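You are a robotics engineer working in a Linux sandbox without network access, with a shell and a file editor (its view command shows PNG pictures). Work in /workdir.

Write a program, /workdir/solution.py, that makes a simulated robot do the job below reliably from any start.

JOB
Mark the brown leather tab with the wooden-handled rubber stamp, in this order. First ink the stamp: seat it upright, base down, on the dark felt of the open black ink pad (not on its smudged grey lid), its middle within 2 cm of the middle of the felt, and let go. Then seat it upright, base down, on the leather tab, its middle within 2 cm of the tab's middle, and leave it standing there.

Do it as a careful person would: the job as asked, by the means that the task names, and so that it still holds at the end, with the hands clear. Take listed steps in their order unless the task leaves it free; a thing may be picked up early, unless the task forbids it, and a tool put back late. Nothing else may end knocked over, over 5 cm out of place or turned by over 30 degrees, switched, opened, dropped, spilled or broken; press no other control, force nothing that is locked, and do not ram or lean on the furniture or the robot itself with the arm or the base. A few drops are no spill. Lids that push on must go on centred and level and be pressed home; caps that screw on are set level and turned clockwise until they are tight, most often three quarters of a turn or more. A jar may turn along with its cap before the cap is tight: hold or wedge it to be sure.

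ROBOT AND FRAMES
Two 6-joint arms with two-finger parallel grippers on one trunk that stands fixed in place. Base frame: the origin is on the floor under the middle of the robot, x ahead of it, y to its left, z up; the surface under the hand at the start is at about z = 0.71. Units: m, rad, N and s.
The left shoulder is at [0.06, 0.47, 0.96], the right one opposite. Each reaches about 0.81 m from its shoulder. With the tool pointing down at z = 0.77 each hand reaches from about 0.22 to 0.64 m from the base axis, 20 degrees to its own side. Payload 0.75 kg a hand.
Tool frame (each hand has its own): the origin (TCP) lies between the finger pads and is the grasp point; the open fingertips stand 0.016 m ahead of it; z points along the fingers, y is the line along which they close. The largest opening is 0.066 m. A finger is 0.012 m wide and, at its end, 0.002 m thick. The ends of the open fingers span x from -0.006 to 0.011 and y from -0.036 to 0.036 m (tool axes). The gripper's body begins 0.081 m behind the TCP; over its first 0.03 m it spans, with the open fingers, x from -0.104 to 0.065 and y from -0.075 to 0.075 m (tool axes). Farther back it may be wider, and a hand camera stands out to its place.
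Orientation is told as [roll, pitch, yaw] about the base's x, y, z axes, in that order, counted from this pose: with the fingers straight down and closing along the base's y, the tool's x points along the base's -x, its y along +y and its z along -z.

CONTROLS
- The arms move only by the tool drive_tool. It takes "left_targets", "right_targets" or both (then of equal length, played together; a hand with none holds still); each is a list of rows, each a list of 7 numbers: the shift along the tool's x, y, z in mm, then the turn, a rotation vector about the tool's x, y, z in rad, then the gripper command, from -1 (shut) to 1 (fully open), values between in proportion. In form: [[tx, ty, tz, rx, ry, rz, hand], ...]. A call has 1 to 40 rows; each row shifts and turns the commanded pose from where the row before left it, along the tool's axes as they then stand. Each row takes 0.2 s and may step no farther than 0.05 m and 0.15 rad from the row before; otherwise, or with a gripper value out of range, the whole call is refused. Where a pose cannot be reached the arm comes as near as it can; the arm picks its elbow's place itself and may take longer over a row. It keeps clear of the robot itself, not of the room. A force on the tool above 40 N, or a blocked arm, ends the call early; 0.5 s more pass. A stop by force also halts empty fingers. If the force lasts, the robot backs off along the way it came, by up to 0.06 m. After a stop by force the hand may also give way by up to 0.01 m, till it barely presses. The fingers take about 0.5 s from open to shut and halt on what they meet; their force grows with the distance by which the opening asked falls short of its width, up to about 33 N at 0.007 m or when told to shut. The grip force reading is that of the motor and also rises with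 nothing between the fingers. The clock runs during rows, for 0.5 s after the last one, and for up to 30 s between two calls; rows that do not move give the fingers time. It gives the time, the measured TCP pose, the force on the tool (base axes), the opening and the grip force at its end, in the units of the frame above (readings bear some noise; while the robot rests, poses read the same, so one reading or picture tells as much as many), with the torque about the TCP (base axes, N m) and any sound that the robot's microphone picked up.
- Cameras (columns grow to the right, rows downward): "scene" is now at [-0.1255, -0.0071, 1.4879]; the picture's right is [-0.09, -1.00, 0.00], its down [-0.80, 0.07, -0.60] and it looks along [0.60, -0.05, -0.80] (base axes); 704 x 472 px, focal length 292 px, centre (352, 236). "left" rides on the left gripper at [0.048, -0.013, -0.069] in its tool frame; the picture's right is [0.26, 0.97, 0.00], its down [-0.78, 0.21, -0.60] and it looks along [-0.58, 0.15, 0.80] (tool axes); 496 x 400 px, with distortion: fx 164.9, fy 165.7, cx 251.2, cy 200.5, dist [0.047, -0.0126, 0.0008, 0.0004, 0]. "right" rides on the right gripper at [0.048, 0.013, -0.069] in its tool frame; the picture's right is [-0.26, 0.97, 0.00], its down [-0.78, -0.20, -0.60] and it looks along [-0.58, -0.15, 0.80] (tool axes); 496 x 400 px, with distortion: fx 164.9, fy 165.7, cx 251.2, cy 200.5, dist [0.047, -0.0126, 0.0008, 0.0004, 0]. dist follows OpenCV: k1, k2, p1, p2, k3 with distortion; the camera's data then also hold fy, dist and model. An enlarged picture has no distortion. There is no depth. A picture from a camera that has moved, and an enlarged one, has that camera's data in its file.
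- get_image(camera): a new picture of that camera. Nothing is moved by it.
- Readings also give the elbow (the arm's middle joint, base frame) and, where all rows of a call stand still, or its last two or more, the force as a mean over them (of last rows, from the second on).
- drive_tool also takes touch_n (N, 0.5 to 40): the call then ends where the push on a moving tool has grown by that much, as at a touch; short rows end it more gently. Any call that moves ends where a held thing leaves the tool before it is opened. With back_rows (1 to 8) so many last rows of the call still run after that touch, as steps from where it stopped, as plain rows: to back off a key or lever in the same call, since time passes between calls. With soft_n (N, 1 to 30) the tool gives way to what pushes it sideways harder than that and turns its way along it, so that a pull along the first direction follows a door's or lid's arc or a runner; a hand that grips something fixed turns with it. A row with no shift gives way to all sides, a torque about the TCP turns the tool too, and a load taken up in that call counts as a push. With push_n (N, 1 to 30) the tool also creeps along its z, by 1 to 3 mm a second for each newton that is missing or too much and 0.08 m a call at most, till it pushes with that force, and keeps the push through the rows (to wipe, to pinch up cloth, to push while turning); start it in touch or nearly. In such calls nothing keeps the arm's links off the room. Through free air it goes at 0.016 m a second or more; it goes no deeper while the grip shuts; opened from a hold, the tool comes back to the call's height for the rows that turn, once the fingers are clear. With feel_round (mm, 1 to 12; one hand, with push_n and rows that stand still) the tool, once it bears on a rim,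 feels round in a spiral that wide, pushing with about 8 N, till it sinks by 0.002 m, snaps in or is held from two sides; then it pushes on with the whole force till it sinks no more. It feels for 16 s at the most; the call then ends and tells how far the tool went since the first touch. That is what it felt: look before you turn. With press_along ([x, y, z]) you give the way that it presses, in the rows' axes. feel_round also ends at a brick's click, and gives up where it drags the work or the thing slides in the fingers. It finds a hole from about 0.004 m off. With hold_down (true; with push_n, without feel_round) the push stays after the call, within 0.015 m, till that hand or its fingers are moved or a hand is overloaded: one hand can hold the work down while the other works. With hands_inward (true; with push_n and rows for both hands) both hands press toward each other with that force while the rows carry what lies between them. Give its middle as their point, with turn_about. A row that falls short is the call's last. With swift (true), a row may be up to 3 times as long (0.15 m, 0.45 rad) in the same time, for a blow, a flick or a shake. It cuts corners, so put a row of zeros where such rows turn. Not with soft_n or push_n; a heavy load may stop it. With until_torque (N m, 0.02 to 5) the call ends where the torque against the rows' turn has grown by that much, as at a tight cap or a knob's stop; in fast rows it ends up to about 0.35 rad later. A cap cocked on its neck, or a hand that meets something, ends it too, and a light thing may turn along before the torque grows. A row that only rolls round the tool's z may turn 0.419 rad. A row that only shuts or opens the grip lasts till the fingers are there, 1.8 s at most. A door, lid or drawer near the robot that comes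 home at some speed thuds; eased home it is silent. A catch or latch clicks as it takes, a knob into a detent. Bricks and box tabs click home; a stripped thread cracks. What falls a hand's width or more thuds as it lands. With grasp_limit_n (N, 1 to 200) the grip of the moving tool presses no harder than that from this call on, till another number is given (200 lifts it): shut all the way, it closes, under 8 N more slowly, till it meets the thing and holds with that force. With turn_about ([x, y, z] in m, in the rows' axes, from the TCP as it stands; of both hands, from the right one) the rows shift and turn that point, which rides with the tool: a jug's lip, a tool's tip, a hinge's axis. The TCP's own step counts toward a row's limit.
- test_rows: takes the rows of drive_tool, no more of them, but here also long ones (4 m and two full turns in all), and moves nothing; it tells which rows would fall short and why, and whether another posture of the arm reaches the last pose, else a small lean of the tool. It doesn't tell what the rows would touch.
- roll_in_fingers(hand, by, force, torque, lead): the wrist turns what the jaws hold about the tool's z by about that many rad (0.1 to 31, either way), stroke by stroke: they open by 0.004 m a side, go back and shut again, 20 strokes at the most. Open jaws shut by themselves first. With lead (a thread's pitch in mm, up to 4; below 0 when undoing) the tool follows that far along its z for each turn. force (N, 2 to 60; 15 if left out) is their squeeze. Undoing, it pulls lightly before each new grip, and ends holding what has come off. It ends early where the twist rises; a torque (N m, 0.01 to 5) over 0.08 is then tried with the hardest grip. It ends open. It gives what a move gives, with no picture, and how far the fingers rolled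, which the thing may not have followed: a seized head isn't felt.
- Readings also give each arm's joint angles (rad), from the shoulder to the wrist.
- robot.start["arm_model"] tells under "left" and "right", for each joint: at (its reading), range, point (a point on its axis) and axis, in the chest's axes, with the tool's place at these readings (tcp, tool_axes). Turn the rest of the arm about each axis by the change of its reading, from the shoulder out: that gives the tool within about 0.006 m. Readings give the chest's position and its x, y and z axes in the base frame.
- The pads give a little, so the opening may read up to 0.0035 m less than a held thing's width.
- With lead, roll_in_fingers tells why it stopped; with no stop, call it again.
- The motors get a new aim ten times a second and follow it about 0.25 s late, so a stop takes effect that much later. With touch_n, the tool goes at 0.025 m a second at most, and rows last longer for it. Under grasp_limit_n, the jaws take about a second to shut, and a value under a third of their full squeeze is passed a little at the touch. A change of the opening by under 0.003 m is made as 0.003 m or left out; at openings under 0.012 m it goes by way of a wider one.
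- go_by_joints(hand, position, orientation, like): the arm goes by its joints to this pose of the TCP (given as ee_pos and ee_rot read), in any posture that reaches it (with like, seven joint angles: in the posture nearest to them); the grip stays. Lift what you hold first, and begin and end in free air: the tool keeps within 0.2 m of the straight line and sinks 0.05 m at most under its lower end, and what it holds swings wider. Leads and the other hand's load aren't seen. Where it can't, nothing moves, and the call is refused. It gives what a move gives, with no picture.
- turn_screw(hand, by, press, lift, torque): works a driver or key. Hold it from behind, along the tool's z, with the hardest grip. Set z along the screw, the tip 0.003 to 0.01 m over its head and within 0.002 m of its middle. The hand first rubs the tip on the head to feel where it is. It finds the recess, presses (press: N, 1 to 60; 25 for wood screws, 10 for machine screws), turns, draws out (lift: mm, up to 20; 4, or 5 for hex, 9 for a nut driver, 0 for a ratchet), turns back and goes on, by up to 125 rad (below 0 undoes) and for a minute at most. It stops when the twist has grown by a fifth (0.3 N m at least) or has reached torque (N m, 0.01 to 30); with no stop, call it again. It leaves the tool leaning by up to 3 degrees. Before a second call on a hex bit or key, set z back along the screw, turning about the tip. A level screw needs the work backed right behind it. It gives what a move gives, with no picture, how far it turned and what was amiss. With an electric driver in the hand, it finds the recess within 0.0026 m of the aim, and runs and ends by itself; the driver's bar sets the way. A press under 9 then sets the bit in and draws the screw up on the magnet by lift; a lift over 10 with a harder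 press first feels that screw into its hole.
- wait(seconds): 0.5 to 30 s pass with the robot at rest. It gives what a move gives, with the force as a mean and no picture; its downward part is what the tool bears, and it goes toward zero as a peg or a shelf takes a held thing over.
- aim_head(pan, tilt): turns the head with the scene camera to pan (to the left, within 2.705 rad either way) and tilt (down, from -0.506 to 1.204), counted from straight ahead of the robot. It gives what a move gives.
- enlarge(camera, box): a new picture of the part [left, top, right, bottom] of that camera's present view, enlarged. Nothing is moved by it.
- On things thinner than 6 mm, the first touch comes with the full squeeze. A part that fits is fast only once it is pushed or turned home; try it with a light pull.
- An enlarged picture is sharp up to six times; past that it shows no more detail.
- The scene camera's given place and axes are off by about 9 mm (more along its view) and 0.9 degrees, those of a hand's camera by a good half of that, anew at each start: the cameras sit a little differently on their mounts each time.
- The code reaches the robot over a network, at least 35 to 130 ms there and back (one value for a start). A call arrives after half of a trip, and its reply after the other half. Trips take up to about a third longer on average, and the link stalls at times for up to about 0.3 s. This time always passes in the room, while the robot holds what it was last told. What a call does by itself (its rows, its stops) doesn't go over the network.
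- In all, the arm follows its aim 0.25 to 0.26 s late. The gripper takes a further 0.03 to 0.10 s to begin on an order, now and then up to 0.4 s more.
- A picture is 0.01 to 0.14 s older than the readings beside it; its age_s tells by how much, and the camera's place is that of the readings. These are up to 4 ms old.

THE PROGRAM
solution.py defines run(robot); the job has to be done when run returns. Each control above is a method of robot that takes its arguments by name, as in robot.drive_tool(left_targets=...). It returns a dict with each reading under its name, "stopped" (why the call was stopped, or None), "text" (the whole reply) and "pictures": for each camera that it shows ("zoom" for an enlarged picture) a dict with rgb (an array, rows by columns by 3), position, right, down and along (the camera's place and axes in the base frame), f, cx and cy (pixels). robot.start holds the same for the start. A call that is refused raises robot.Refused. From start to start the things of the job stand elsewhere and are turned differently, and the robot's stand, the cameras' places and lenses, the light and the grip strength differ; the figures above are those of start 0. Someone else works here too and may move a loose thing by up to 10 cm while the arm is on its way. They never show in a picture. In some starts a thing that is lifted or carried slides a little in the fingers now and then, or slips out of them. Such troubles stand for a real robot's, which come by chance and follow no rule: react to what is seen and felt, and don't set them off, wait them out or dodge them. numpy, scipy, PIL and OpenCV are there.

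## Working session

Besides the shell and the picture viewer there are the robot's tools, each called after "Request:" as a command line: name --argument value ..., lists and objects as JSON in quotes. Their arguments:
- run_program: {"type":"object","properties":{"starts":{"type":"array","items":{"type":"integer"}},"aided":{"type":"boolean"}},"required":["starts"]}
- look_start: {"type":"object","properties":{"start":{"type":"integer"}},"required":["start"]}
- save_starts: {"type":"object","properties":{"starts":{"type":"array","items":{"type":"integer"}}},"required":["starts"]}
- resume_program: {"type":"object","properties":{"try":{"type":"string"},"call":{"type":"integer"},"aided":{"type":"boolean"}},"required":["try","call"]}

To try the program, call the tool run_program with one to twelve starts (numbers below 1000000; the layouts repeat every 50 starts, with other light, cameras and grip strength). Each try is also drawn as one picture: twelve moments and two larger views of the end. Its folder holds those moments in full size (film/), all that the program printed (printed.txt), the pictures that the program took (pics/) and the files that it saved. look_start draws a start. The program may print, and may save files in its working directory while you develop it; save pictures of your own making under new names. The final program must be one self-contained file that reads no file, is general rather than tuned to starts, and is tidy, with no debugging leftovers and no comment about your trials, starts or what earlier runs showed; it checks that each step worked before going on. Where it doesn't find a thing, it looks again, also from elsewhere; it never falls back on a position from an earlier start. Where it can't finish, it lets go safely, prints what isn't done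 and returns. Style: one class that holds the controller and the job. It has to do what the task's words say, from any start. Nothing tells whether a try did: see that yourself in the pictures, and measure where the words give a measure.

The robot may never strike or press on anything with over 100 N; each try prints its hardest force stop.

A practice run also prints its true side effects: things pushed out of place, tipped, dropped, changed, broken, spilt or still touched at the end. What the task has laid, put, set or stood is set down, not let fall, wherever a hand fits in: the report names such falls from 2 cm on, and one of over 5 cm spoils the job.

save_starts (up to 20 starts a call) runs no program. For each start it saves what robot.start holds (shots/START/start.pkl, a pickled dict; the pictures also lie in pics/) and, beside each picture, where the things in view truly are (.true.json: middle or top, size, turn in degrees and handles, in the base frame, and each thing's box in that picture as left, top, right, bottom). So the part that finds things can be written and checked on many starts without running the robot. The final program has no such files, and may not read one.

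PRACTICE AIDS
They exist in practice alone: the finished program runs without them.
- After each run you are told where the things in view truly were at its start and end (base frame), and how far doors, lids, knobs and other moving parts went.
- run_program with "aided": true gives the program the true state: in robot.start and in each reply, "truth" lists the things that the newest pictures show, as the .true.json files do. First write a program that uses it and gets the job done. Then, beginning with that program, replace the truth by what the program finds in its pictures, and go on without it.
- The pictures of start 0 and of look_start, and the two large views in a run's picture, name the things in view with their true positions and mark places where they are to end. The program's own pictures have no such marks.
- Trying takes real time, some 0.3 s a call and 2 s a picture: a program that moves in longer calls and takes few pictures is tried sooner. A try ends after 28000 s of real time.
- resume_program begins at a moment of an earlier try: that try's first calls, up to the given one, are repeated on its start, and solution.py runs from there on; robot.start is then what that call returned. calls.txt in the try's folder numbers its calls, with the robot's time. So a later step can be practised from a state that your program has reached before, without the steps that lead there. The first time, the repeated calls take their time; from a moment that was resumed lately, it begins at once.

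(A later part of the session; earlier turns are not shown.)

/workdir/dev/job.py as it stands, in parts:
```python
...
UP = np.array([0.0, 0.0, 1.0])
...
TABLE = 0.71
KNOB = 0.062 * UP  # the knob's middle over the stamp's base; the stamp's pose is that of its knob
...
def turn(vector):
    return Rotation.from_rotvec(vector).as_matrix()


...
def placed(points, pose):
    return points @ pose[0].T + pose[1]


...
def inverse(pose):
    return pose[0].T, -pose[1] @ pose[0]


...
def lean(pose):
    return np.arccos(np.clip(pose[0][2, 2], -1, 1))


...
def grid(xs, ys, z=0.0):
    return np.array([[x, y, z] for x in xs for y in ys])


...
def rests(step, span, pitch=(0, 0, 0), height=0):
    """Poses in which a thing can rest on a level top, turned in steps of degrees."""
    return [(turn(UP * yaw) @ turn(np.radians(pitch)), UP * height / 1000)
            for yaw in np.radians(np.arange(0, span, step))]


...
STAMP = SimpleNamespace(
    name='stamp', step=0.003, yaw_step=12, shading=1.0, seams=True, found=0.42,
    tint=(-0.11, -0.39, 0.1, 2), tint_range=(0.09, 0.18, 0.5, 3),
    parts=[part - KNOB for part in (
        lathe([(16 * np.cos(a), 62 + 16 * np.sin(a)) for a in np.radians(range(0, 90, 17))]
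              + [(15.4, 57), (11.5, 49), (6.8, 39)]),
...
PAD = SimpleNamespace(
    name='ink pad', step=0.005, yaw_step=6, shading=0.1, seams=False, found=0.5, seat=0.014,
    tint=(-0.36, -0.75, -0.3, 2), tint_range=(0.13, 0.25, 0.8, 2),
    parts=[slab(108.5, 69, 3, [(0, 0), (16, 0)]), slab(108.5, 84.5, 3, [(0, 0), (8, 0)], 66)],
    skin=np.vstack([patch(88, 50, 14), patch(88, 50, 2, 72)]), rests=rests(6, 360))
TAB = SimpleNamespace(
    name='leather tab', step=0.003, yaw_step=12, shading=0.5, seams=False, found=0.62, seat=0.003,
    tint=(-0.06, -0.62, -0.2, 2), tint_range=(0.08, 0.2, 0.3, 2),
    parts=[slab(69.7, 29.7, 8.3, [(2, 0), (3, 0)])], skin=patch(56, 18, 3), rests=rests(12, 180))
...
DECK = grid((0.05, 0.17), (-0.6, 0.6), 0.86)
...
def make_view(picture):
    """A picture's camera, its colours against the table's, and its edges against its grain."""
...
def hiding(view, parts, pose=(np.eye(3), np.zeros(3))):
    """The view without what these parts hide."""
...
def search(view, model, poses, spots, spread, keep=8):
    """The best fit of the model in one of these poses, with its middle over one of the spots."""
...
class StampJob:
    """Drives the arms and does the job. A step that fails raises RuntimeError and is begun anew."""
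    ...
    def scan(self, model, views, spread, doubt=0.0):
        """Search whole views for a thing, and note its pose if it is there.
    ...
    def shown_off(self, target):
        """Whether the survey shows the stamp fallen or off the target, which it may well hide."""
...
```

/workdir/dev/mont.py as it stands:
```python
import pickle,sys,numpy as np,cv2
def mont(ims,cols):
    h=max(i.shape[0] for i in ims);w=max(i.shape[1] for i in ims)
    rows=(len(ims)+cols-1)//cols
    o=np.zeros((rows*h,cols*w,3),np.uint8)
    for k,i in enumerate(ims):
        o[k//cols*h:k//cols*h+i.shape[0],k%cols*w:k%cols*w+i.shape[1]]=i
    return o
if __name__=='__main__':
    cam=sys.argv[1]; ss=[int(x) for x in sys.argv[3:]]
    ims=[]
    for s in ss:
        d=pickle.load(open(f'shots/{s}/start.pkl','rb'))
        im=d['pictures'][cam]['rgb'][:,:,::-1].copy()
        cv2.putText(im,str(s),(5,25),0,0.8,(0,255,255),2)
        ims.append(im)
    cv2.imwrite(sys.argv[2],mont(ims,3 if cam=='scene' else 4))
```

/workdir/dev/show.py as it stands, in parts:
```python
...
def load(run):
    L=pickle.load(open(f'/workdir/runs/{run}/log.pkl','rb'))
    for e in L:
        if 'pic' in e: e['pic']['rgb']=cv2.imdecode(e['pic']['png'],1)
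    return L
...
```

```bash
cd /workdir && cat dev/inkcheck.py; OUT=dev/m1.png OMP_NUM_THREADS=1 python3 dev/inkcheck.py 026_start295 026_start296 026_start310 026_start329 026_start314 026_start339; OUT=dev/m2.png OMP_NUM_THREADS=1 python3 dev/inkcheck.py 026_start301 026_start302 026_start303 026_start304 026_start305 026_start306
```

```text
# crops of the second and the last survey: stamp against the felt's middle (green: 2 cm circle, red: stamp's foot)
import sys,glob,json,os
sys.path.insert(0,'/workdir/dev')
from job import *
from mont import mont
def pic(p):
    d=json.load(open(p[:-4]+'.json')); d['rgb']=cv2.imread(p)[:,:,::-1].copy(); return d
ims=[]
for run in sys.argv[1:]:
    P=sorted(glob.glob(f'/workdir/runs/{run}/pics/*.png')); S=[i for i,p in enumerate(P) if p.endswith('scene.png')][1:]
    def survey(k):
        pics=[pic(p) for p in P[k+1:k+3]]; tiles=[(hiding(make_view(p),[DECK]),np.array([.4,y,TABLE])) for p,y in zip(pics,(.2,-.2))]
        J=StampJob.__new__(StampJob); J.where={}
        for m in (PAD,STAMP): J.scan(m,tiles,J.SCENE_SPREAD)
        return pics,tiles,J.where.get('stamp'),J.where.get('ink pad')
    ink=None
    for k in S[:-1]:
        s=survey(k)
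        if ink is None: ink=s
        if s[2] is not None and s[3] is not None and apart(s[2],s[3])<0.04: ink=s; break
    for n,(pics,tiles,st,pad) in enumerate((ink,survey(S[-1]))):
        if st is None:
            print(run,n,'stamp not seen by the scene camera'); st=shifted(pad,KNOB+UP*.014) if n==0 and pad else (np.eye(3),np.array([.25,-.2,.775]))
        i=0 if st[1][1]>0 else 1; v=tiles[i][0]; im=pics[i]['rgb'][:,:,::-1].copy(); txt='end' if n else 'pad?'
        if n==0 and pad is not None:
            seat=pad[1]+UP*.014; sight=st[1]-v.eye; off=st[1]-seat-KNOB; off=off-sight*off[2]/sight[2]; txt='felt %.0f mm'%(1000*np.linalg.norm(off))
            for q in project(v,seat+.02*np.array([[np.cos(a),np.sin(a),0] for a in np.arange(0,6.28,.16)])): cv2.circle(im,(int(q.real),int(q.imag)),1,(0,255,0),-1)
            q=project(v,seat+off); cv2.circle(im,(int(q.real),int(q.imag)),2,(0,0,255),-1)
            print(run,txt,'lean %.0f'%np.degrees(lean(st)),'surveys',len(S)+1,flush=True)
        c=project(v,st[1]-UP*.045); im=cv2.getRectSubPix(im,(300,300),(c.real,c.imag)); im=cv2.resize(im,(300,300))
        cv2.putText(im,run[4:]+' '+txt,(3,14),0,.5,(0,255,255),1); ims.append(im)
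n=len(ims)//2; ims=ims[::2]+ims[1::2]
cv2.imwrite(os.environ.get('OUT','/workdir/dev/m1.png'),mont(ims,n))
026_start295 felt 5 mm lean 0 surveys 4
026_start296 felt 4 mm lean 0 surveys 4
026_start310 felt 4 mm lean 0 surveys 5
026_start329 felt 5 mm lean 0 surveys 4
026_start314 felt 14 mm lean 0 surveys 4
026_start339 felt 6 mm lean 0 surveys 4
026_start301 felt 4 mm lean 0 surveys 4
026_start302 felt 2 mm lean 0 surveys 4
026_start303 felt 6 mm lean 0 surveys 4
026_start304 felt 5 mm lean 0 surveys 4
026_start305 felt 4 mm lean 0 surveys 4
026_start306 felt 2 mm lean 0 surveys 4
```

View /workdir/dev/m1.png

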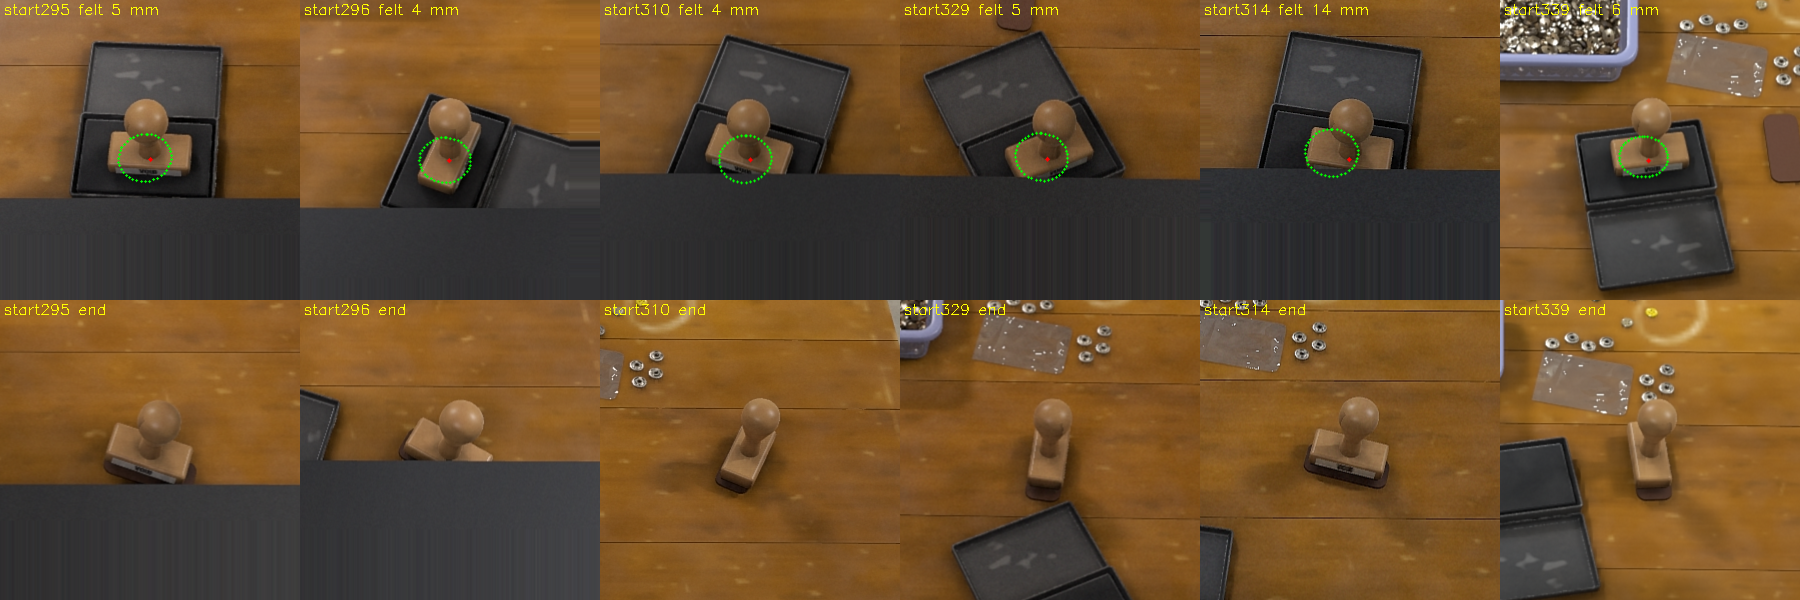

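View /workdir/dev/m2.png

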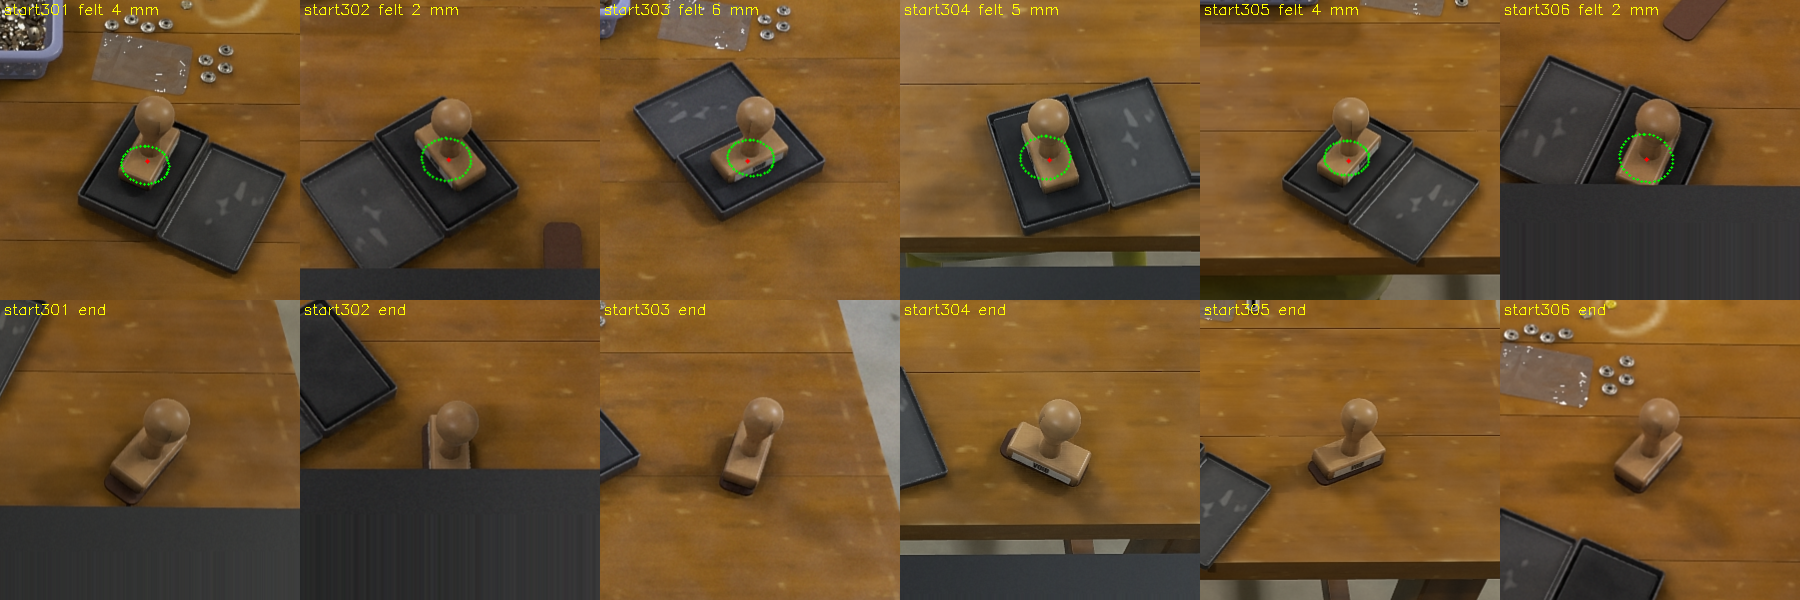

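View /workdir/runs/026_start310/film.png

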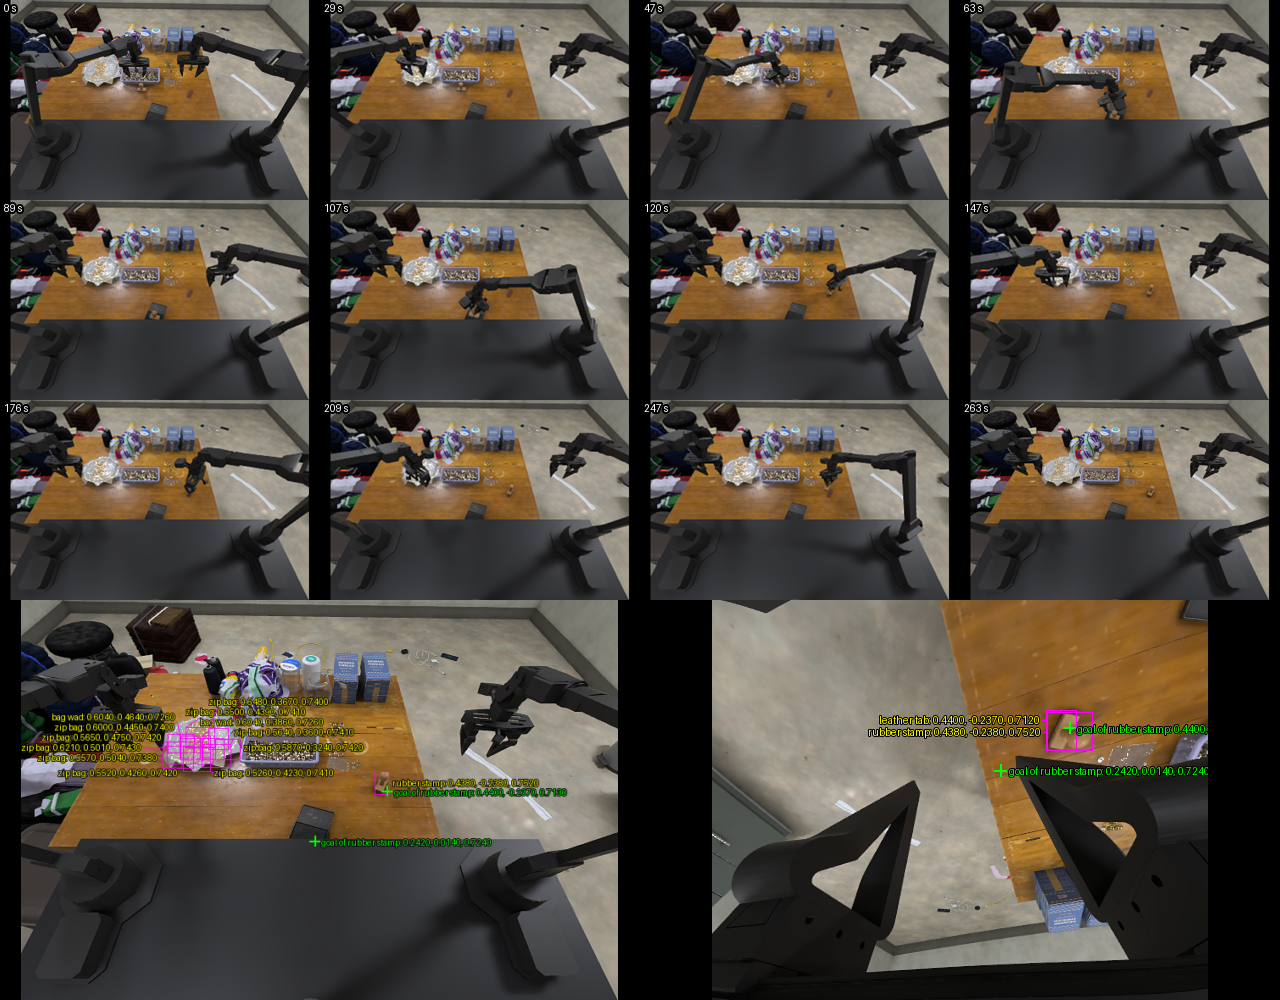

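```bash
cd /workdir && ls runs/026_start310/pics | grep png | tr '\n' ' '; echo; ls runs/026_start314/pics | grep png | tr '\n' ' '; echo; cat dev/pics.py; head -c 1500 runs/026_start314/calls.txt
```

```text
000_left.png 000_right.png 000_scene.png 004_zoom.png 008_zoom.png 009_scene.png 010_zoom.png 011_zoom.png 016_zoom.png 020_zoom.png 022_zoom.png 025_zoom.png 027_zoom.png 032_zoom.png 036_zoom.png 039_zoom.png 044_zoom.png 048_zoom.png 056_scene.png 057_zoom.png 058_zoom.png 064_zoom.png 068_zoom.png 070_zoom.png 073_zoom.png 075_zoom.png 079_zoom.png 088_zoom.png 090_zoom.png 095_zoom.png 100_zoom.png 104_scene.png 105_zoom.png 106_zoom.png 110_zoom.png 116_zoom.png 123_zoom.png 131_zoom.png 138_zoom.png 144_zoom.png 149_zoom.png 155_zoom.png 160_zoom.png 163_zoom.png 167_zoom.png 169_zoom.png 172_zoom.png 174_zoom.png 179_zoom.png 182_zoom.png 184_zoom.png 188_zoom.png 192_zoom.png 196_zoom.png 201_scene.png 202_zoom.png 203_zoom.png 
000_left.png 000_right.png 000_scene.png 004_zoom.png 008_zoom.png 009_scene.png 010_zoom.png 011_zoom.png 015_zoom.png 019_zoom.png 021_zoom.png 024_zoom.png 026_zoom.png 031_zoom.png 036_zoom.png 039_zoom.png 046_zoom.png 050_zoom.png 058_scene.png 059_zoom.png 060_zoom.png 065_zoom.png 068_zoom.png 070_zoom.png 072_zoom.png 077_zoom.png 081_zoom.png 086_zoom.png 090_zoom.png 094_zoom.png 099_zoom.png 105_scene.png 106_zoom.png 107_zoom.png 
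import sys,cv2,glob
sys.path.insert(0,'/workdir/dev')
from mont import mont
run,cols,w=sys.argv[1],int(sys.argv[2]),int(sys.argv[3]); ims=[]
for k in sys.argv[4:]:
    im=cv2.imread(glob.glob(f'/workdir/runs/{run}/pics/{int(k):03d}_*.png')[0]); im=cv2.resize(im,None,fx=w/im.shape[1],fy=w/im.shape[1],interpolation=cv2.INTER_AREA)
    cv2.putText(im,k,(3,14),0,.5,(0,255,255),1); ims.append(im)
cv2.imwrite('/workdir/dev/m1.png',mont(ims,cols))
1 1.3 s aim_head
2 2.8 s drive_tool
3 4.3 s drive_tool
4 4.4 s enlarge
5 6.4 s drive_tool
6 8.0 s drive_tool
7 8.2 s enlarge
8 8.6 s get_image
9 8.8 s enlarge
10 9.0 s enlarge
11 27.4 s drive_tool
12 29.4 s drive_tool
13 29.5 s enlarge
14 33.0 s drive_tool
15 35.2 s drive_tool
16 35.3 s enlarge
17 37.4 s drive_tool
18 37.5 s enlarge
19 38.9 s drive_tool
20 39.0 s enlarge
21 40.4 s drive_tool
22 40.6 s enlarge
23 41.8 s drive_tool
24 43.2 s drive_tool
25 44.2 s drive_tool
26 44.4 s enlarge
27 46.1 s drive_tool
28 47.7 s drive_tool
29 49.4 s drive_tool
30 49.5 s enlarge
31 51.1 s drive_tool
32 52.6 s drive_tool
33 52.7 s enlarge
34 56.5 s drive_tool
35 57.5 s drive_tool
36 58.9 s drive_tool
37 62.0 s drive_tool
38 62.1 s enlarge
39 63.2 s drive_tool
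40 64.2 s drive_tool
41 65.8 s drive_tool
42 66.0 s enlarge
43 67.4 s drive_tool
44 69.5 s drive_tool
45 71.5 s drive_tool
46 73.6 s drive_tool
47 75.6 s drive_tool
48 75.8 s get_image
49 76.0 s enlarge
50 76.1 s enlarge
51 93.1 s drive_tool
52 95.3 s drive_tool
53 97.5 s drive_tool
54 97.7 s enlarge
55 99.3 s drive_tool
56 99.5 s enlarge
57 101.2 s drive_tool
58 101.3 s enlarge
59 102.7 s drive_tool
60 102.8 s enlarge
61 104.3 s drive_tool
62 105.3 s drive_tool
63 106.3 s drive_tool
64 106.5 s enlarge
65 107.8 s drive_tool
66 109.2 s drive_tool
67 110.2 s drive_tool
68 110.3 s enlarge
69 112.1 s drive_tool
70 113.7 s drive_tool
71 115.3 s drive_tool
72 115.5 s enlarge
73 117.1 s drive_tool
74 118.5 s drive_tool
75 118.7 s enlarge
7
```

```bash
cd /workdir && python3 dev/pics.py 026_start310 3 600 90 95 100 106 184 196 && cat > dev/chk310.py <<'E'
import sys,glob,json
sys.path.insert(0,'/workdir/dev')
from job import *
def pic(p):
    d=json.load(open(p[:-4]+'.json')); d['rgb']=cv2.imread(p)[:,:,::-1].copy(); return d
run=sys.argv[1]
for ks in sys.argv[2:]:
    k=int(ks)
    pics=[pic(f'/workdir/runs/{run}/pics/{k+i:03d}_zoom.png') for i in (0,1)]
    tiles=[(hiding(make_view(p),[DECK]),np.array([.4,y,TABLE])) for p,y in zip(pics,(.2,-.2))]
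    J=StampJob.__new__(StampJob); J.where={}
    for m in (PAD,STAMP,TAB): J.scan(m,tiles,J.SCENE_SPREAD)
    J.overview=[t[0] for t in tiles]
    print(k,{n:(p[1].round(4).tolist(),round(np.degrees(lean(p)))) for n,p in J.where.items()},'off tab',J.shown_off(TAB),'off pad',J.shown_off(PAD))
E
OMP_NUM_THREADS=1 python3 dev/chk310.py 026_start310 10 57 105 202
```

```text
10 {'ink pad': ([0.2589, 0.0336, 0.7155], 0), 'stamp': ([0.4894, 0.1302, 0.7735], 0), 'leather tab': ([0.4582, -0.2145, 0.7122], 0)} off tab True off pad True
57 {'ink pad': ([0.2594, 0.0336, 0.7147], 0), 'stamp': ([0.2603, 0.03, 0.7874], 0), 'leather tab': ([0.4582, -0.2145, 0.7122], 0)} off tab True off pad False
105 {'ink pad': ([0.2589, 0.0336, 0.7156], 0), 'stamp': ([0.4695, -0.215, 0.7715], 1)} off tab False off pad True
202 {'ink pad': ([0.2589, 0.0336, 0.7157], 0), 'stamp': ([0.4609, -0.219, 0.7714], 1)} off tab False off pad True
```

View /workdir/dev/m1.png

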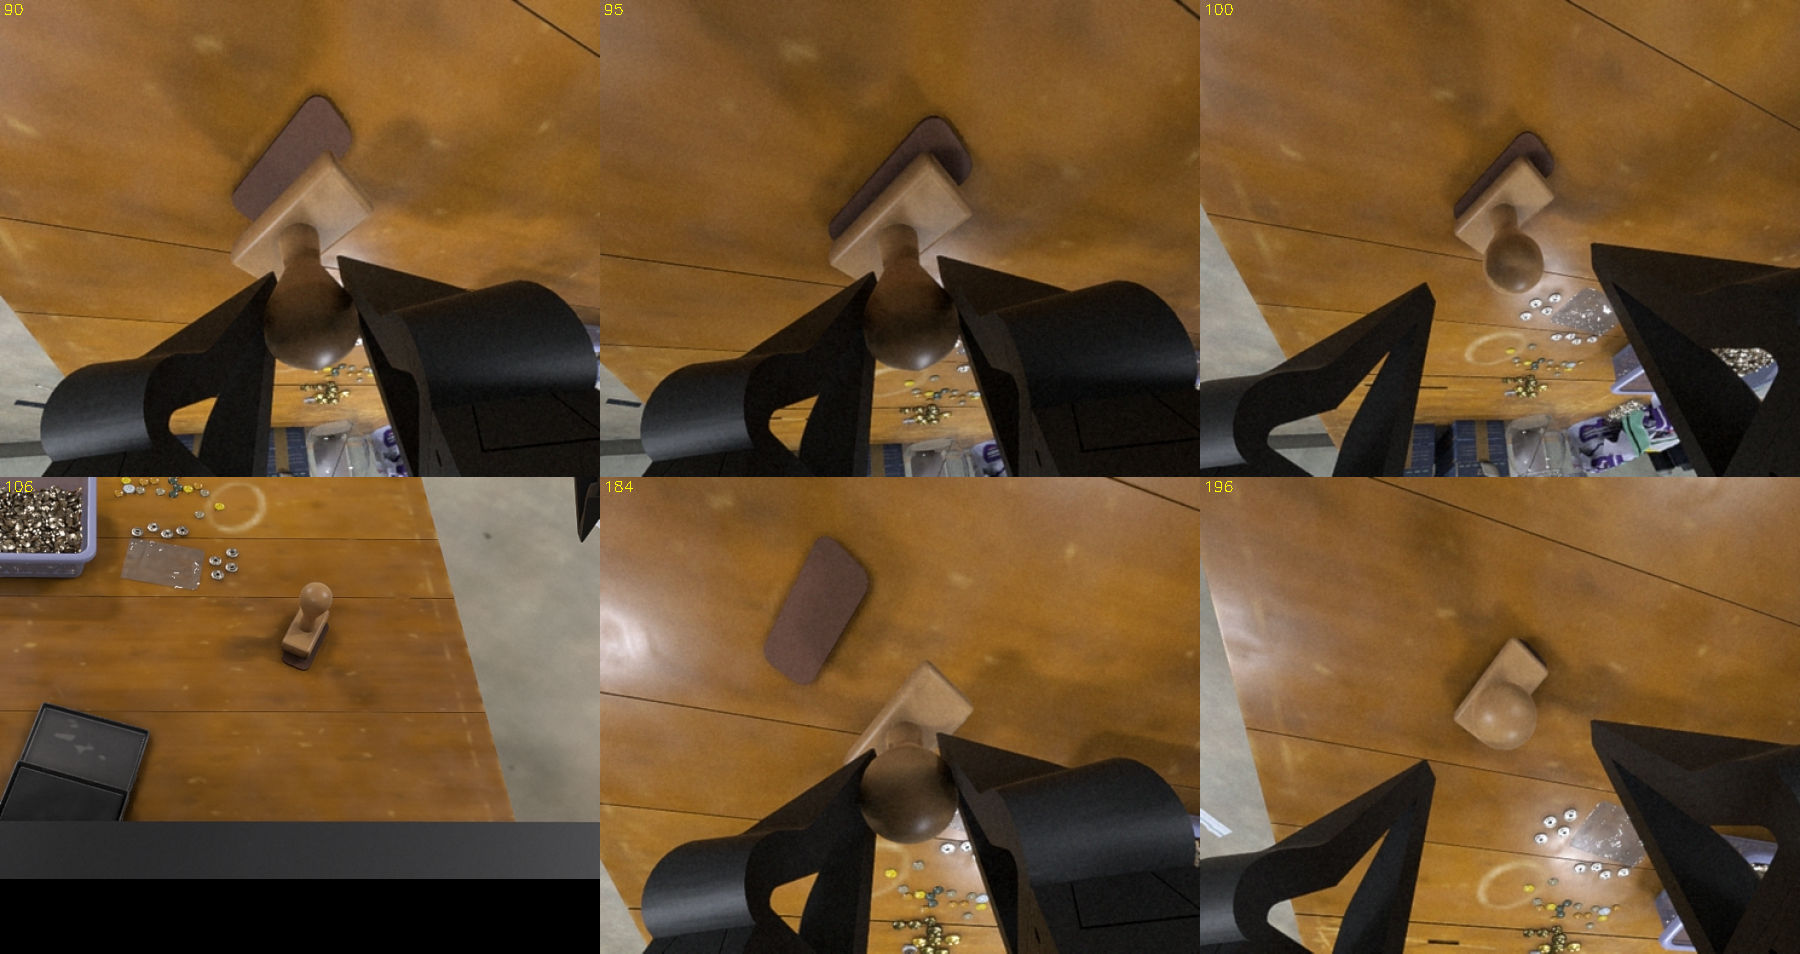

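```bash
cd /workdir && python3 dev/pics.py 026_start314 3 600 39 46 50 65 77 81 && cat > dev/chk314.py <<'E'
import sys,glob,json
sys.path.insert(0,'/workdir/dev')
from job import *
def pic(p):
    d=json.load(open(p[:-4]+'.json')); d['rgb']=cv2.imread(p)[:,:,::-1].copy(); return d
run=sys.argv[1]
for k in map(int,sys.argv[2:]):
    v=make_view(pic(f'/workdir/runs/{run}/pics/{k:03d}_zoom.png'))
    span=np.arange(-.06,.06,.004); mid=np.array([.24,-.01,TABLE])
    st=search(v,STAMP,rests(12,180,height=76),grid(span,span)+mid,StampJob.HAND_SPREAD)
    pad=search(hiding(v,STAMP.parts,st.pose),PAD,[(turn(UP*np.radians(a)),UP*0) for a in (-105,-99,-93)],grid(span,span)+mid+[.036,-.006,0],StampJob.HAND_SPREAD)
    foot=placed(-KNOB,st.pose)
    print(k,'scores %.2f %.2f'%(st.score,pad.score),'foot in the pad frame, mm',(1000*placed(foot,inverse(pad.pose))).round(1))
E
OMP_NUM_THREADS=1 python3 dev/chk314.py 026_start314 50 65
```

```text
50 scores 0.69 0.56 foot in the pad frame, mm [12.7  0.3 11.6]
65 scores 0.71 0.65 foot in the pad frame, mm [12.  -0.8 12.8]
```

View /workdir/dev/m1.png

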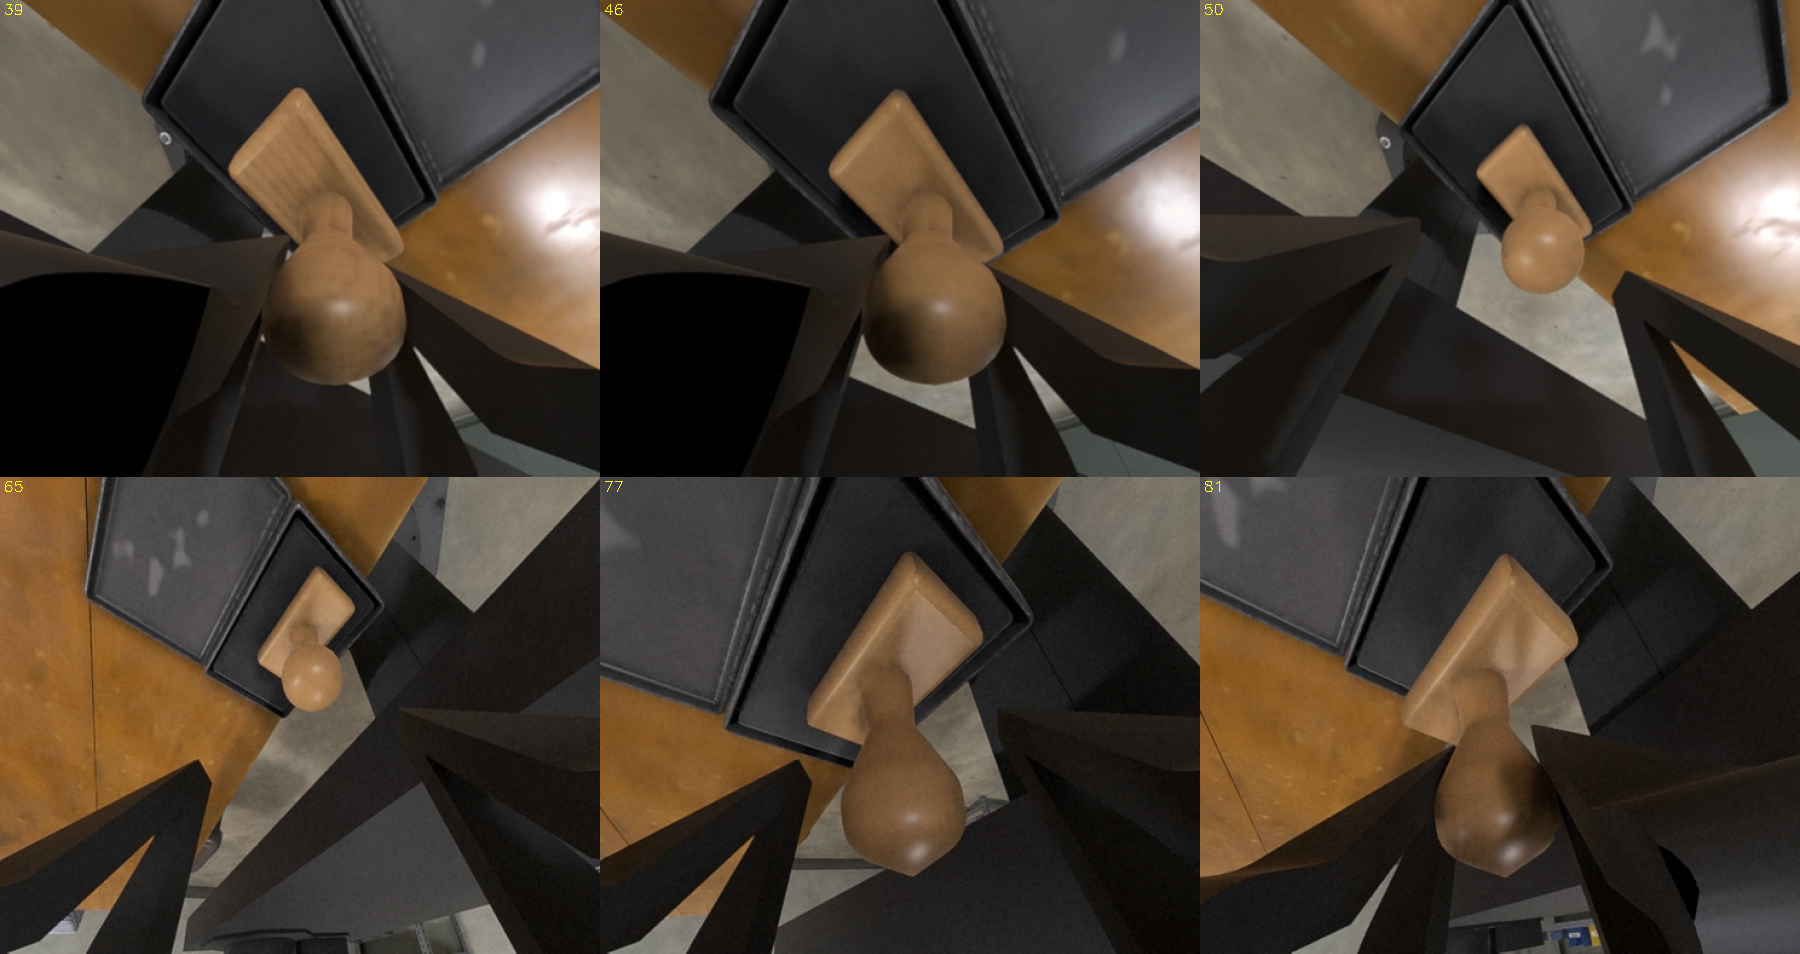

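Request:
run_program --starts '[1007,2008,3011,4013,5016,6019,7022,8025,9027,10033,11036,12047]'

```text
start 1007: the program ran to its end; ended at 114 s after 84 calls; force stops 0; side effects: none; picture: runs/027_start1007/film.png
truly, at the start (base frame, m): rubber stamp middle [0.45, 0.241, 0.749], turned -90.0 degrees; ink pad top [0.326, -0.023, 0.724], turned -65.0 degrees; middle of the leather tab top [0.522, -0.167, 0.713], turned 75.0 degrees; leather tab middle [0.522, -0.167, 0.712], turned -15.0 degrees; snap tray middle [0.632, 0.173, 0.734], turned -90.0 degrees; ink pad middle [0.359, -0.007, 0.718], turned -65.0 degrees; zip bag middle [0.637, 0.374, 0.742], its own corners [[0.643, 0.436, 0.738], [0.582, 0.404, 0.746], [0.628, 0.314, 0.739], [0.69, 0.349, 0.745]], 100% lying open; zip bag middle [0.614, 0.41, 0.741], its own corners [[0.563, 0.457, 0.749], [0.557, 0.372, 0.732], [0.661, 0.363, 0.747], [0.668, 0.447, 0.739]], 100% lying open; zip bag middle [0.576, 0.473, 0.741], its own corners [[0.632, 0.483, 0.737], [0.582, 0.532, 0.746], [0.52, 0.464, 0.746], [0.574, 0.419, 0.746]], 100% lying open; snap fastener middle [0.578, -0.101, 0.712], turned -56.0 degrees; snap fastener middle [0.589, -0.118, 0.712], turned -53.0 degrees; zip bag middle [0.602, 0.476, 0.742], its own corners [[0.592, 0.414, 0.743], [0.655, 0.442, 0.744], [0.613, 0.535, 0.741], [0.551, 0.503, 0.751]], 100% lying open; zip bag middle [0.695, 0.375, 0.741], its own corners [[0.739, 0.413, 0.734], [0.67, 0.428, 0.739], [0.651, 0.34, 0.749], [0.721, 0.327, 0.753]], 100% lying open; snap fastener middle [0.599, -0.101, 0.712], turned -85.0 degrees; snap fastener middle [0.611, -0.12, 0.712], turned -86.0 degrees; bag wad middle [0.654, 0.436, 0.726], turned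 -93.0 degrees
truly, at the end (base frame, m): rubber stamp middle [0.524, -0.164, 0.752], turned -15.0 degrees; ink pad top [0.326, -0.022, 0.724], turned -65.0 degrees; middle of the leather tab top [0.522, -0.167, 0.713], turned 75.0 degrees; zip bag middle [0.576, 0.473, 0.741], its own corners [[0.632, 0.483, 0.737], [0.582, 0.532, 0.746], [0.52, 0.464, 0.746], [0.574, 0.419, 0.746]], 100% lying open; zip bag middle [0.602, 0.476, 0.742], its own corners [[0.592, 0.414, 0.743], [0.655, 0.442, 0.744], [0.613, 0.535, 0.741], [0.551, 0.503, 0.751]], 100% lying open; zip bag middle [0.614, 0.41, 0.741], its own corners [[0.563, 0.457, 0.749], [0.557, 0.372, 0.732], [0.661, 0.363, 0.747], [0.668, 0.447, 0.739]], 100% lying open; zip bag middle [0.615, 0.525, 0.742], its own corners [[0.64, 0.464, 0.739], [0.68, 0.532, 0.74], [0.592, 0.583, 0.751], [0.555, 0.514, 0.751]], 100% lying open; zip bag middle [0.607, 0.554, 0.738], its own corners [[0.609, 0.492, 0.736], [0.665, 0.534, 0.738], [0.608, 0.61, 0.725], [0.553, 0.566, 0.724]], 97% lying open; zip bag middle [0.637, 0.374, 0.742], its own corners [[0.643, 0.436, 0.738], [0.582, 0.404, 0.746], [0.628, 0.314, 0.739], [0.69, 0.349, 0.745]], 100% lying open; zip bag middle [0.65, 0.495, 0.74], its own corners [[0.653, 0.428, 0.738], [0.715, 0.48, 0.74], [0.649, 0.559, 0.747], [0.589, 0.505, 0.741]], 100% lying open; bag wad middle [0.654, 0.436, 0.726], turned -93.0 degrees; bag wad middle [0.654, 0.514, 0.726], turned -87.0 degrees; leather tab middle [0.522, -0.167, 0.712], turned -15.0 degrees; zip bag middle [0.672, 0.551, 0.743], its own corners [[0.632, 0.592, 0.748], [0.619, 0.533, 0.743], [0.707, 0.512, 0.743], [0.72, 0.571, 0.738]], 100% lying open; zip bag middle [0.698, 0.417, 0.74], its own corners [[0.634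, 0.441, 0.744], [0.648, 0.372, 0.743], [0.757, 0.393, 0.737], [0.742, 0.46, 0.752]], 100% lying open; zip bag middle [0.695, 0.375, 0.741], its own corners [[0.739, 0.413, 0.734], [0.67, 0.428, 0.739], [0.651, 0.34, 0.749], [0.721, 0.327, 0.753]], 100% lying open
The stamp stands on the ink pad.
The stamp stands on the leather tab.

start 2008: the program ran to its end; ended at 128 s after 92 calls; force stops 0; side effects: none; picture: runs/027_start2008/film.png
truly, at the start (base frame, m): rubber stamp middle [0.513, 0.162, 0.749], turned -90.0 degrees; ink pad top [0.33, -0.013, 0.724], turned -121.0 degrees; middle of the leather tab top [0.4, -0.24, 0.713], turned -35.0 degrees; leather tab middle [0.4, -0.24, 0.712], turned -125.0 degrees; ink pad middle [0.361, -0.032, 0.718], turned -121.0 degrees; snap fastener middle [0.578, -0.101, 0.712], turned -56.0 degrees; snap fastener middle [0.589, -0.118, 0.712], turned -53.0 degrees; snap fastener middle [0.599, -0.101, 0.712], turned -85.0 degrees; zip bag middle [0.596, -0.041, 0.711], its own corners [[0.558, -0.079, 0.711], [0.616, -0.091, 0.711], [0.634, -0.008, 0.711], [0.575, 0.004, 0.711]], 100% lying open; snap tray middle [0.632, 0.173, 0.734], turned -90.0 degrees
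truly, at the end (base frame, m): rubber stamp middle [0.4, -0.237, 0.752], turned -125.0 degrees; ink pad top [0.33, -0.013, 0.724], turned -121.0 degrees; middle of the leather tab top [0.4, -0.24, 0.713], turned -35.0 degrees; leather tab middle [0.4, -0.24, 0.712], turned -125.0 degrees; zip bag middle [0.576, 0.473, 0.741], its own corners [[0.632, 0.483, 0.737], [0.582, 0.532, 0.746], [0.52, 0.464, 0.746], [0.574, 0.419, 0.746]], 100% lying open; zip bag middle [0.602, 0.476, 0.742], its own corners [[0.592, 0.414, 0.743], [0.655, 0.442, 0.744], [0.613, 0.535, 0.741], [0.551, 0.503, 0.751]], 100% lying open; zip bag middle [0.614, 0.41, 0.741], its own corners [[0.563, 0.457, 0.749], [0.557, 0.372, 0.732], [0.661, 0.363, 0.747], [0.668, 0.447, 0.739]], 100% lying open; zip bag middle [0.615, 0.525, 0.742], its own corners [[0.64, 0.464, 0.739], [0.68, 0.532, 0.74], [0.592, 0.583, 0.751], [0.555, 0.514, 0.751]], 100% lying open; zip bag middle [0.637, 0.374, 0.742], its own corners [[0.643, 0.436, 0.738], [0.582, 0.404, 0.746], [0.628, 0.314, 0.739], [0.69, 0.349, 0.745]], 100% lying open; zip bag middle [0.607, 0.554, 0.738], its own corners [[0.609, 0.492, 0.736], [0.665, 0.534, 0.738], [0.608, 0.61, 0.725], [0.553, 0.566, 0.724]], 97% lying open; zip bag middle [0.65, 0.495, 0.74], its own corners [[0.653, 0.428, 0.738], [0.715, 0.48, 0.74], [0.649, 0.559, 0.747], [0.589, 0.505, 0.741]], 100% lying open; bag wad middle [0.654, 0.436, 0.726], turned -93.0 degrees; bag wad middle [0.654, 0.514, 0.726], turned -87.0 degrees; zip bag middle [0.672, 0.551, 0.743], its own corners [[0.632, 0.592, 0.748], [0.619, 0.533, 0.743], [0.707, 0.512, 0.743], [0.72, 0.571, 0.738]], 100% lying open; zip bag middle [0.698, 0.417, 0.74], its own corners [[0.634, 0.441, 0.744], [0.648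, 0.372, 0.743], [0.757, 0.393, 0.737], [0.742, 0.46, 0.752]], 100% lying open; zip bag middle [0.695, 0.375, 0.741], its own corners [[0.739, 0.413, 0.734], [0.67, 0.428, 0.739], [0.651, 0.34, 0.749], [0.721, 0.327, 0.753]], 100% lying open
The stamp stands on the ink pad.
The stamp stands on the leather tab.

start 3011: the program ran to its end; ended at 119 s after 85 calls; force stops 0; side effects: none; picture: runs/027_start3011/film.png
truly, at the start (base frame, m): rubber stamp middle [0.543, 0.258, 0.749], turned -90.0 degrees; ink pad top [0.458, -0.014, 0.724], turned 30.0 degrees; middle of the leather tab top [0.388, -0.268, 0.713], turned -132.0 degrees; leather tab middle [0.388, -0.268, 0.712], turned 138.0 degrees; ink pad middle [0.44, 0.017, 0.718], turned 30.0 degrees; zip bag middle [0.664, 0.36, 0.741], its own corners [[0.613, 0.407, 0.749], [0.607, 0.322, 0.732], [0.711, 0.313, 0.747], [0.717, 0.398, 0.739]], 100% lying open; zip bag middle [0.687, 0.324, 0.742], its own corners [[0.693, 0.386, 0.738], [0.632, 0.354, 0.746], [0.678, 0.265, 0.739], [0.74, 0.299, 0.745]], 100% lying open; snap tray middle [0.682, 0.124, 0.734], turned -90.0 degrees; zip bag middle [0.626, 0.423, 0.741], its own corners [[0.682, 0.434, 0.737], [0.632, 0.482, 0.746], [0.57, 0.415, 0.746], [0.624, 0.369, 0.746]], 100% lying open; zip bag middle [0.652, 0.426, 0.742], its own corners [[0.642, 0.364, 0.743], [0.705, 0.392, 0.744], [0.663, 0.486, 0.741], [0.601, 0.453, 0.751]], 100% lying open; zip bag middle [0.646, -0.091, 0.711], its own corners [[0.608, -0.129, 0.711], [0.666, -0.141, 0.711], [0.684, -0.058, 0.711], [0.625, -0.045, 0.711]], 100% lying open; bag wad middle [0.704, 0.386, 0.726], turned -93.0 degrees; zip bag middle [0.744, 0.325, 0.741],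 its own corners [[0.789, 0.363, 0.734], [0.72, 0.378, 0.739], [0.701, 0.29, 0.749], [0.771, 0.277, 0.753]], 100% lying open; zip bag middle [0.665, 0.475, 0.742], its own corners [[0.69, 0.414, 0.739], [0.73, 0.483, 0.74], [0.642, 0.533, 0.751], [0.605, 0.464, 0.751]], 100% lying open; zip bag middle [0.748, 0.368, 0.74], its own corners [[0.684, 0.391, 0.744], [0.697, 0.322, 0.743], [0.806, 0.343, 0.737], [0.792, 0.41, 0.752]], 100% lying open; zip bag middle [0.7, 0.445, 0.74], its own corners [[0.703, 0.378, 0.738], [0.765, 0.43, 0.74], [0.699, 0.509, 0.747], [0.639, 0.455, 0.741]], 100% lying open
truly, at the end (base frame, m): rubber stamp middle [0.385, -0.268, 0.752], turned 138.0 degrees; ink pad top [0.458, -0.014, 0.724], turned 30.0 degrees; middle of the leather tab top [0.388, -0.268, 0.713], turned -132.0 degrees; leather tab middle [0.388, -0.268, 0.712], turned 138.0 degrees; zip bag middle [0.626, 0.423, 0.741], its own corners [[0.682, 0.434, 0.737], [0.632, 0.482, 0.746], [0.57, 0.415, 0.746], [0.624, 0.369, 0.746]], 100% lying open; zip bag middle [0.652, 0.426, 0.742], its own corners [[0.642, 0.364, 0.743], [0.705, 0.392, 0.744], [0.663, 0.486, 0.741], [0.601, 0.453, 0.751]], 100% lying open; zip bag middle [0.664, 0.36, 0.741], its own corners [[0.613, 0.407, 0.749], [0.607, 0.322, 0.732], [0.711, 0.313, 0.747], [0.717, 0.398, 0.739]], 100% lying open; zip bag middle [0.657, 0.504, 0.738], its own corners [[0.659, 0.443, 0.736], [0.715, 0.484, 0.738], [0.658, 0.56, 0.725], [0.603, 0.516, 0.724]], 97% lying open; zip bag middle [0.665, 0.475, 0.742], its own corners [[0.69, 0.414, 0.739], [0.73, 0.483, 0.74], [0.642, 0.533, 0.751], [0.605, 0.464, 0.751]], 100% lying open; zip bag middle [0.687, 0.324, 0.742], its own corners [[0.693, 0.386, 0.738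], [0.632, 0.354, 0.746], [0.678, 0.265, 0.739], [0.74, 0.299, 0.745]], 100% lying open; zip bag middle [0.7, 0.445, 0.74], its own corners [[0.703, 0.378, 0.738], [0.765, 0.43, 0.74], [0.699, 0.509, 0.747], [0.639, 0.455, 0.741]], 100% lying open; bag wad middle [0.704, 0.464, 0.726], turned -87.0 degrees; bag wad middle [0.704, 0.386, 0.726], turned -93.0 degrees; zip bag middle [0.721, 0.501, 0.743], its own corners [[0.682, 0.542, 0.748], [0.669, 0.483, 0.743], [0.757, 0.462, 0.743], [0.77, 0.521, 0.738]], 100% lying open
The stamp stands on the ink pad.
The stamp stands on the leather tab.

start 4013: the program ran to its end; ended at 174 s after 124 calls; force stops 0; side effects: none; picture: runs/027_start4013/film.png
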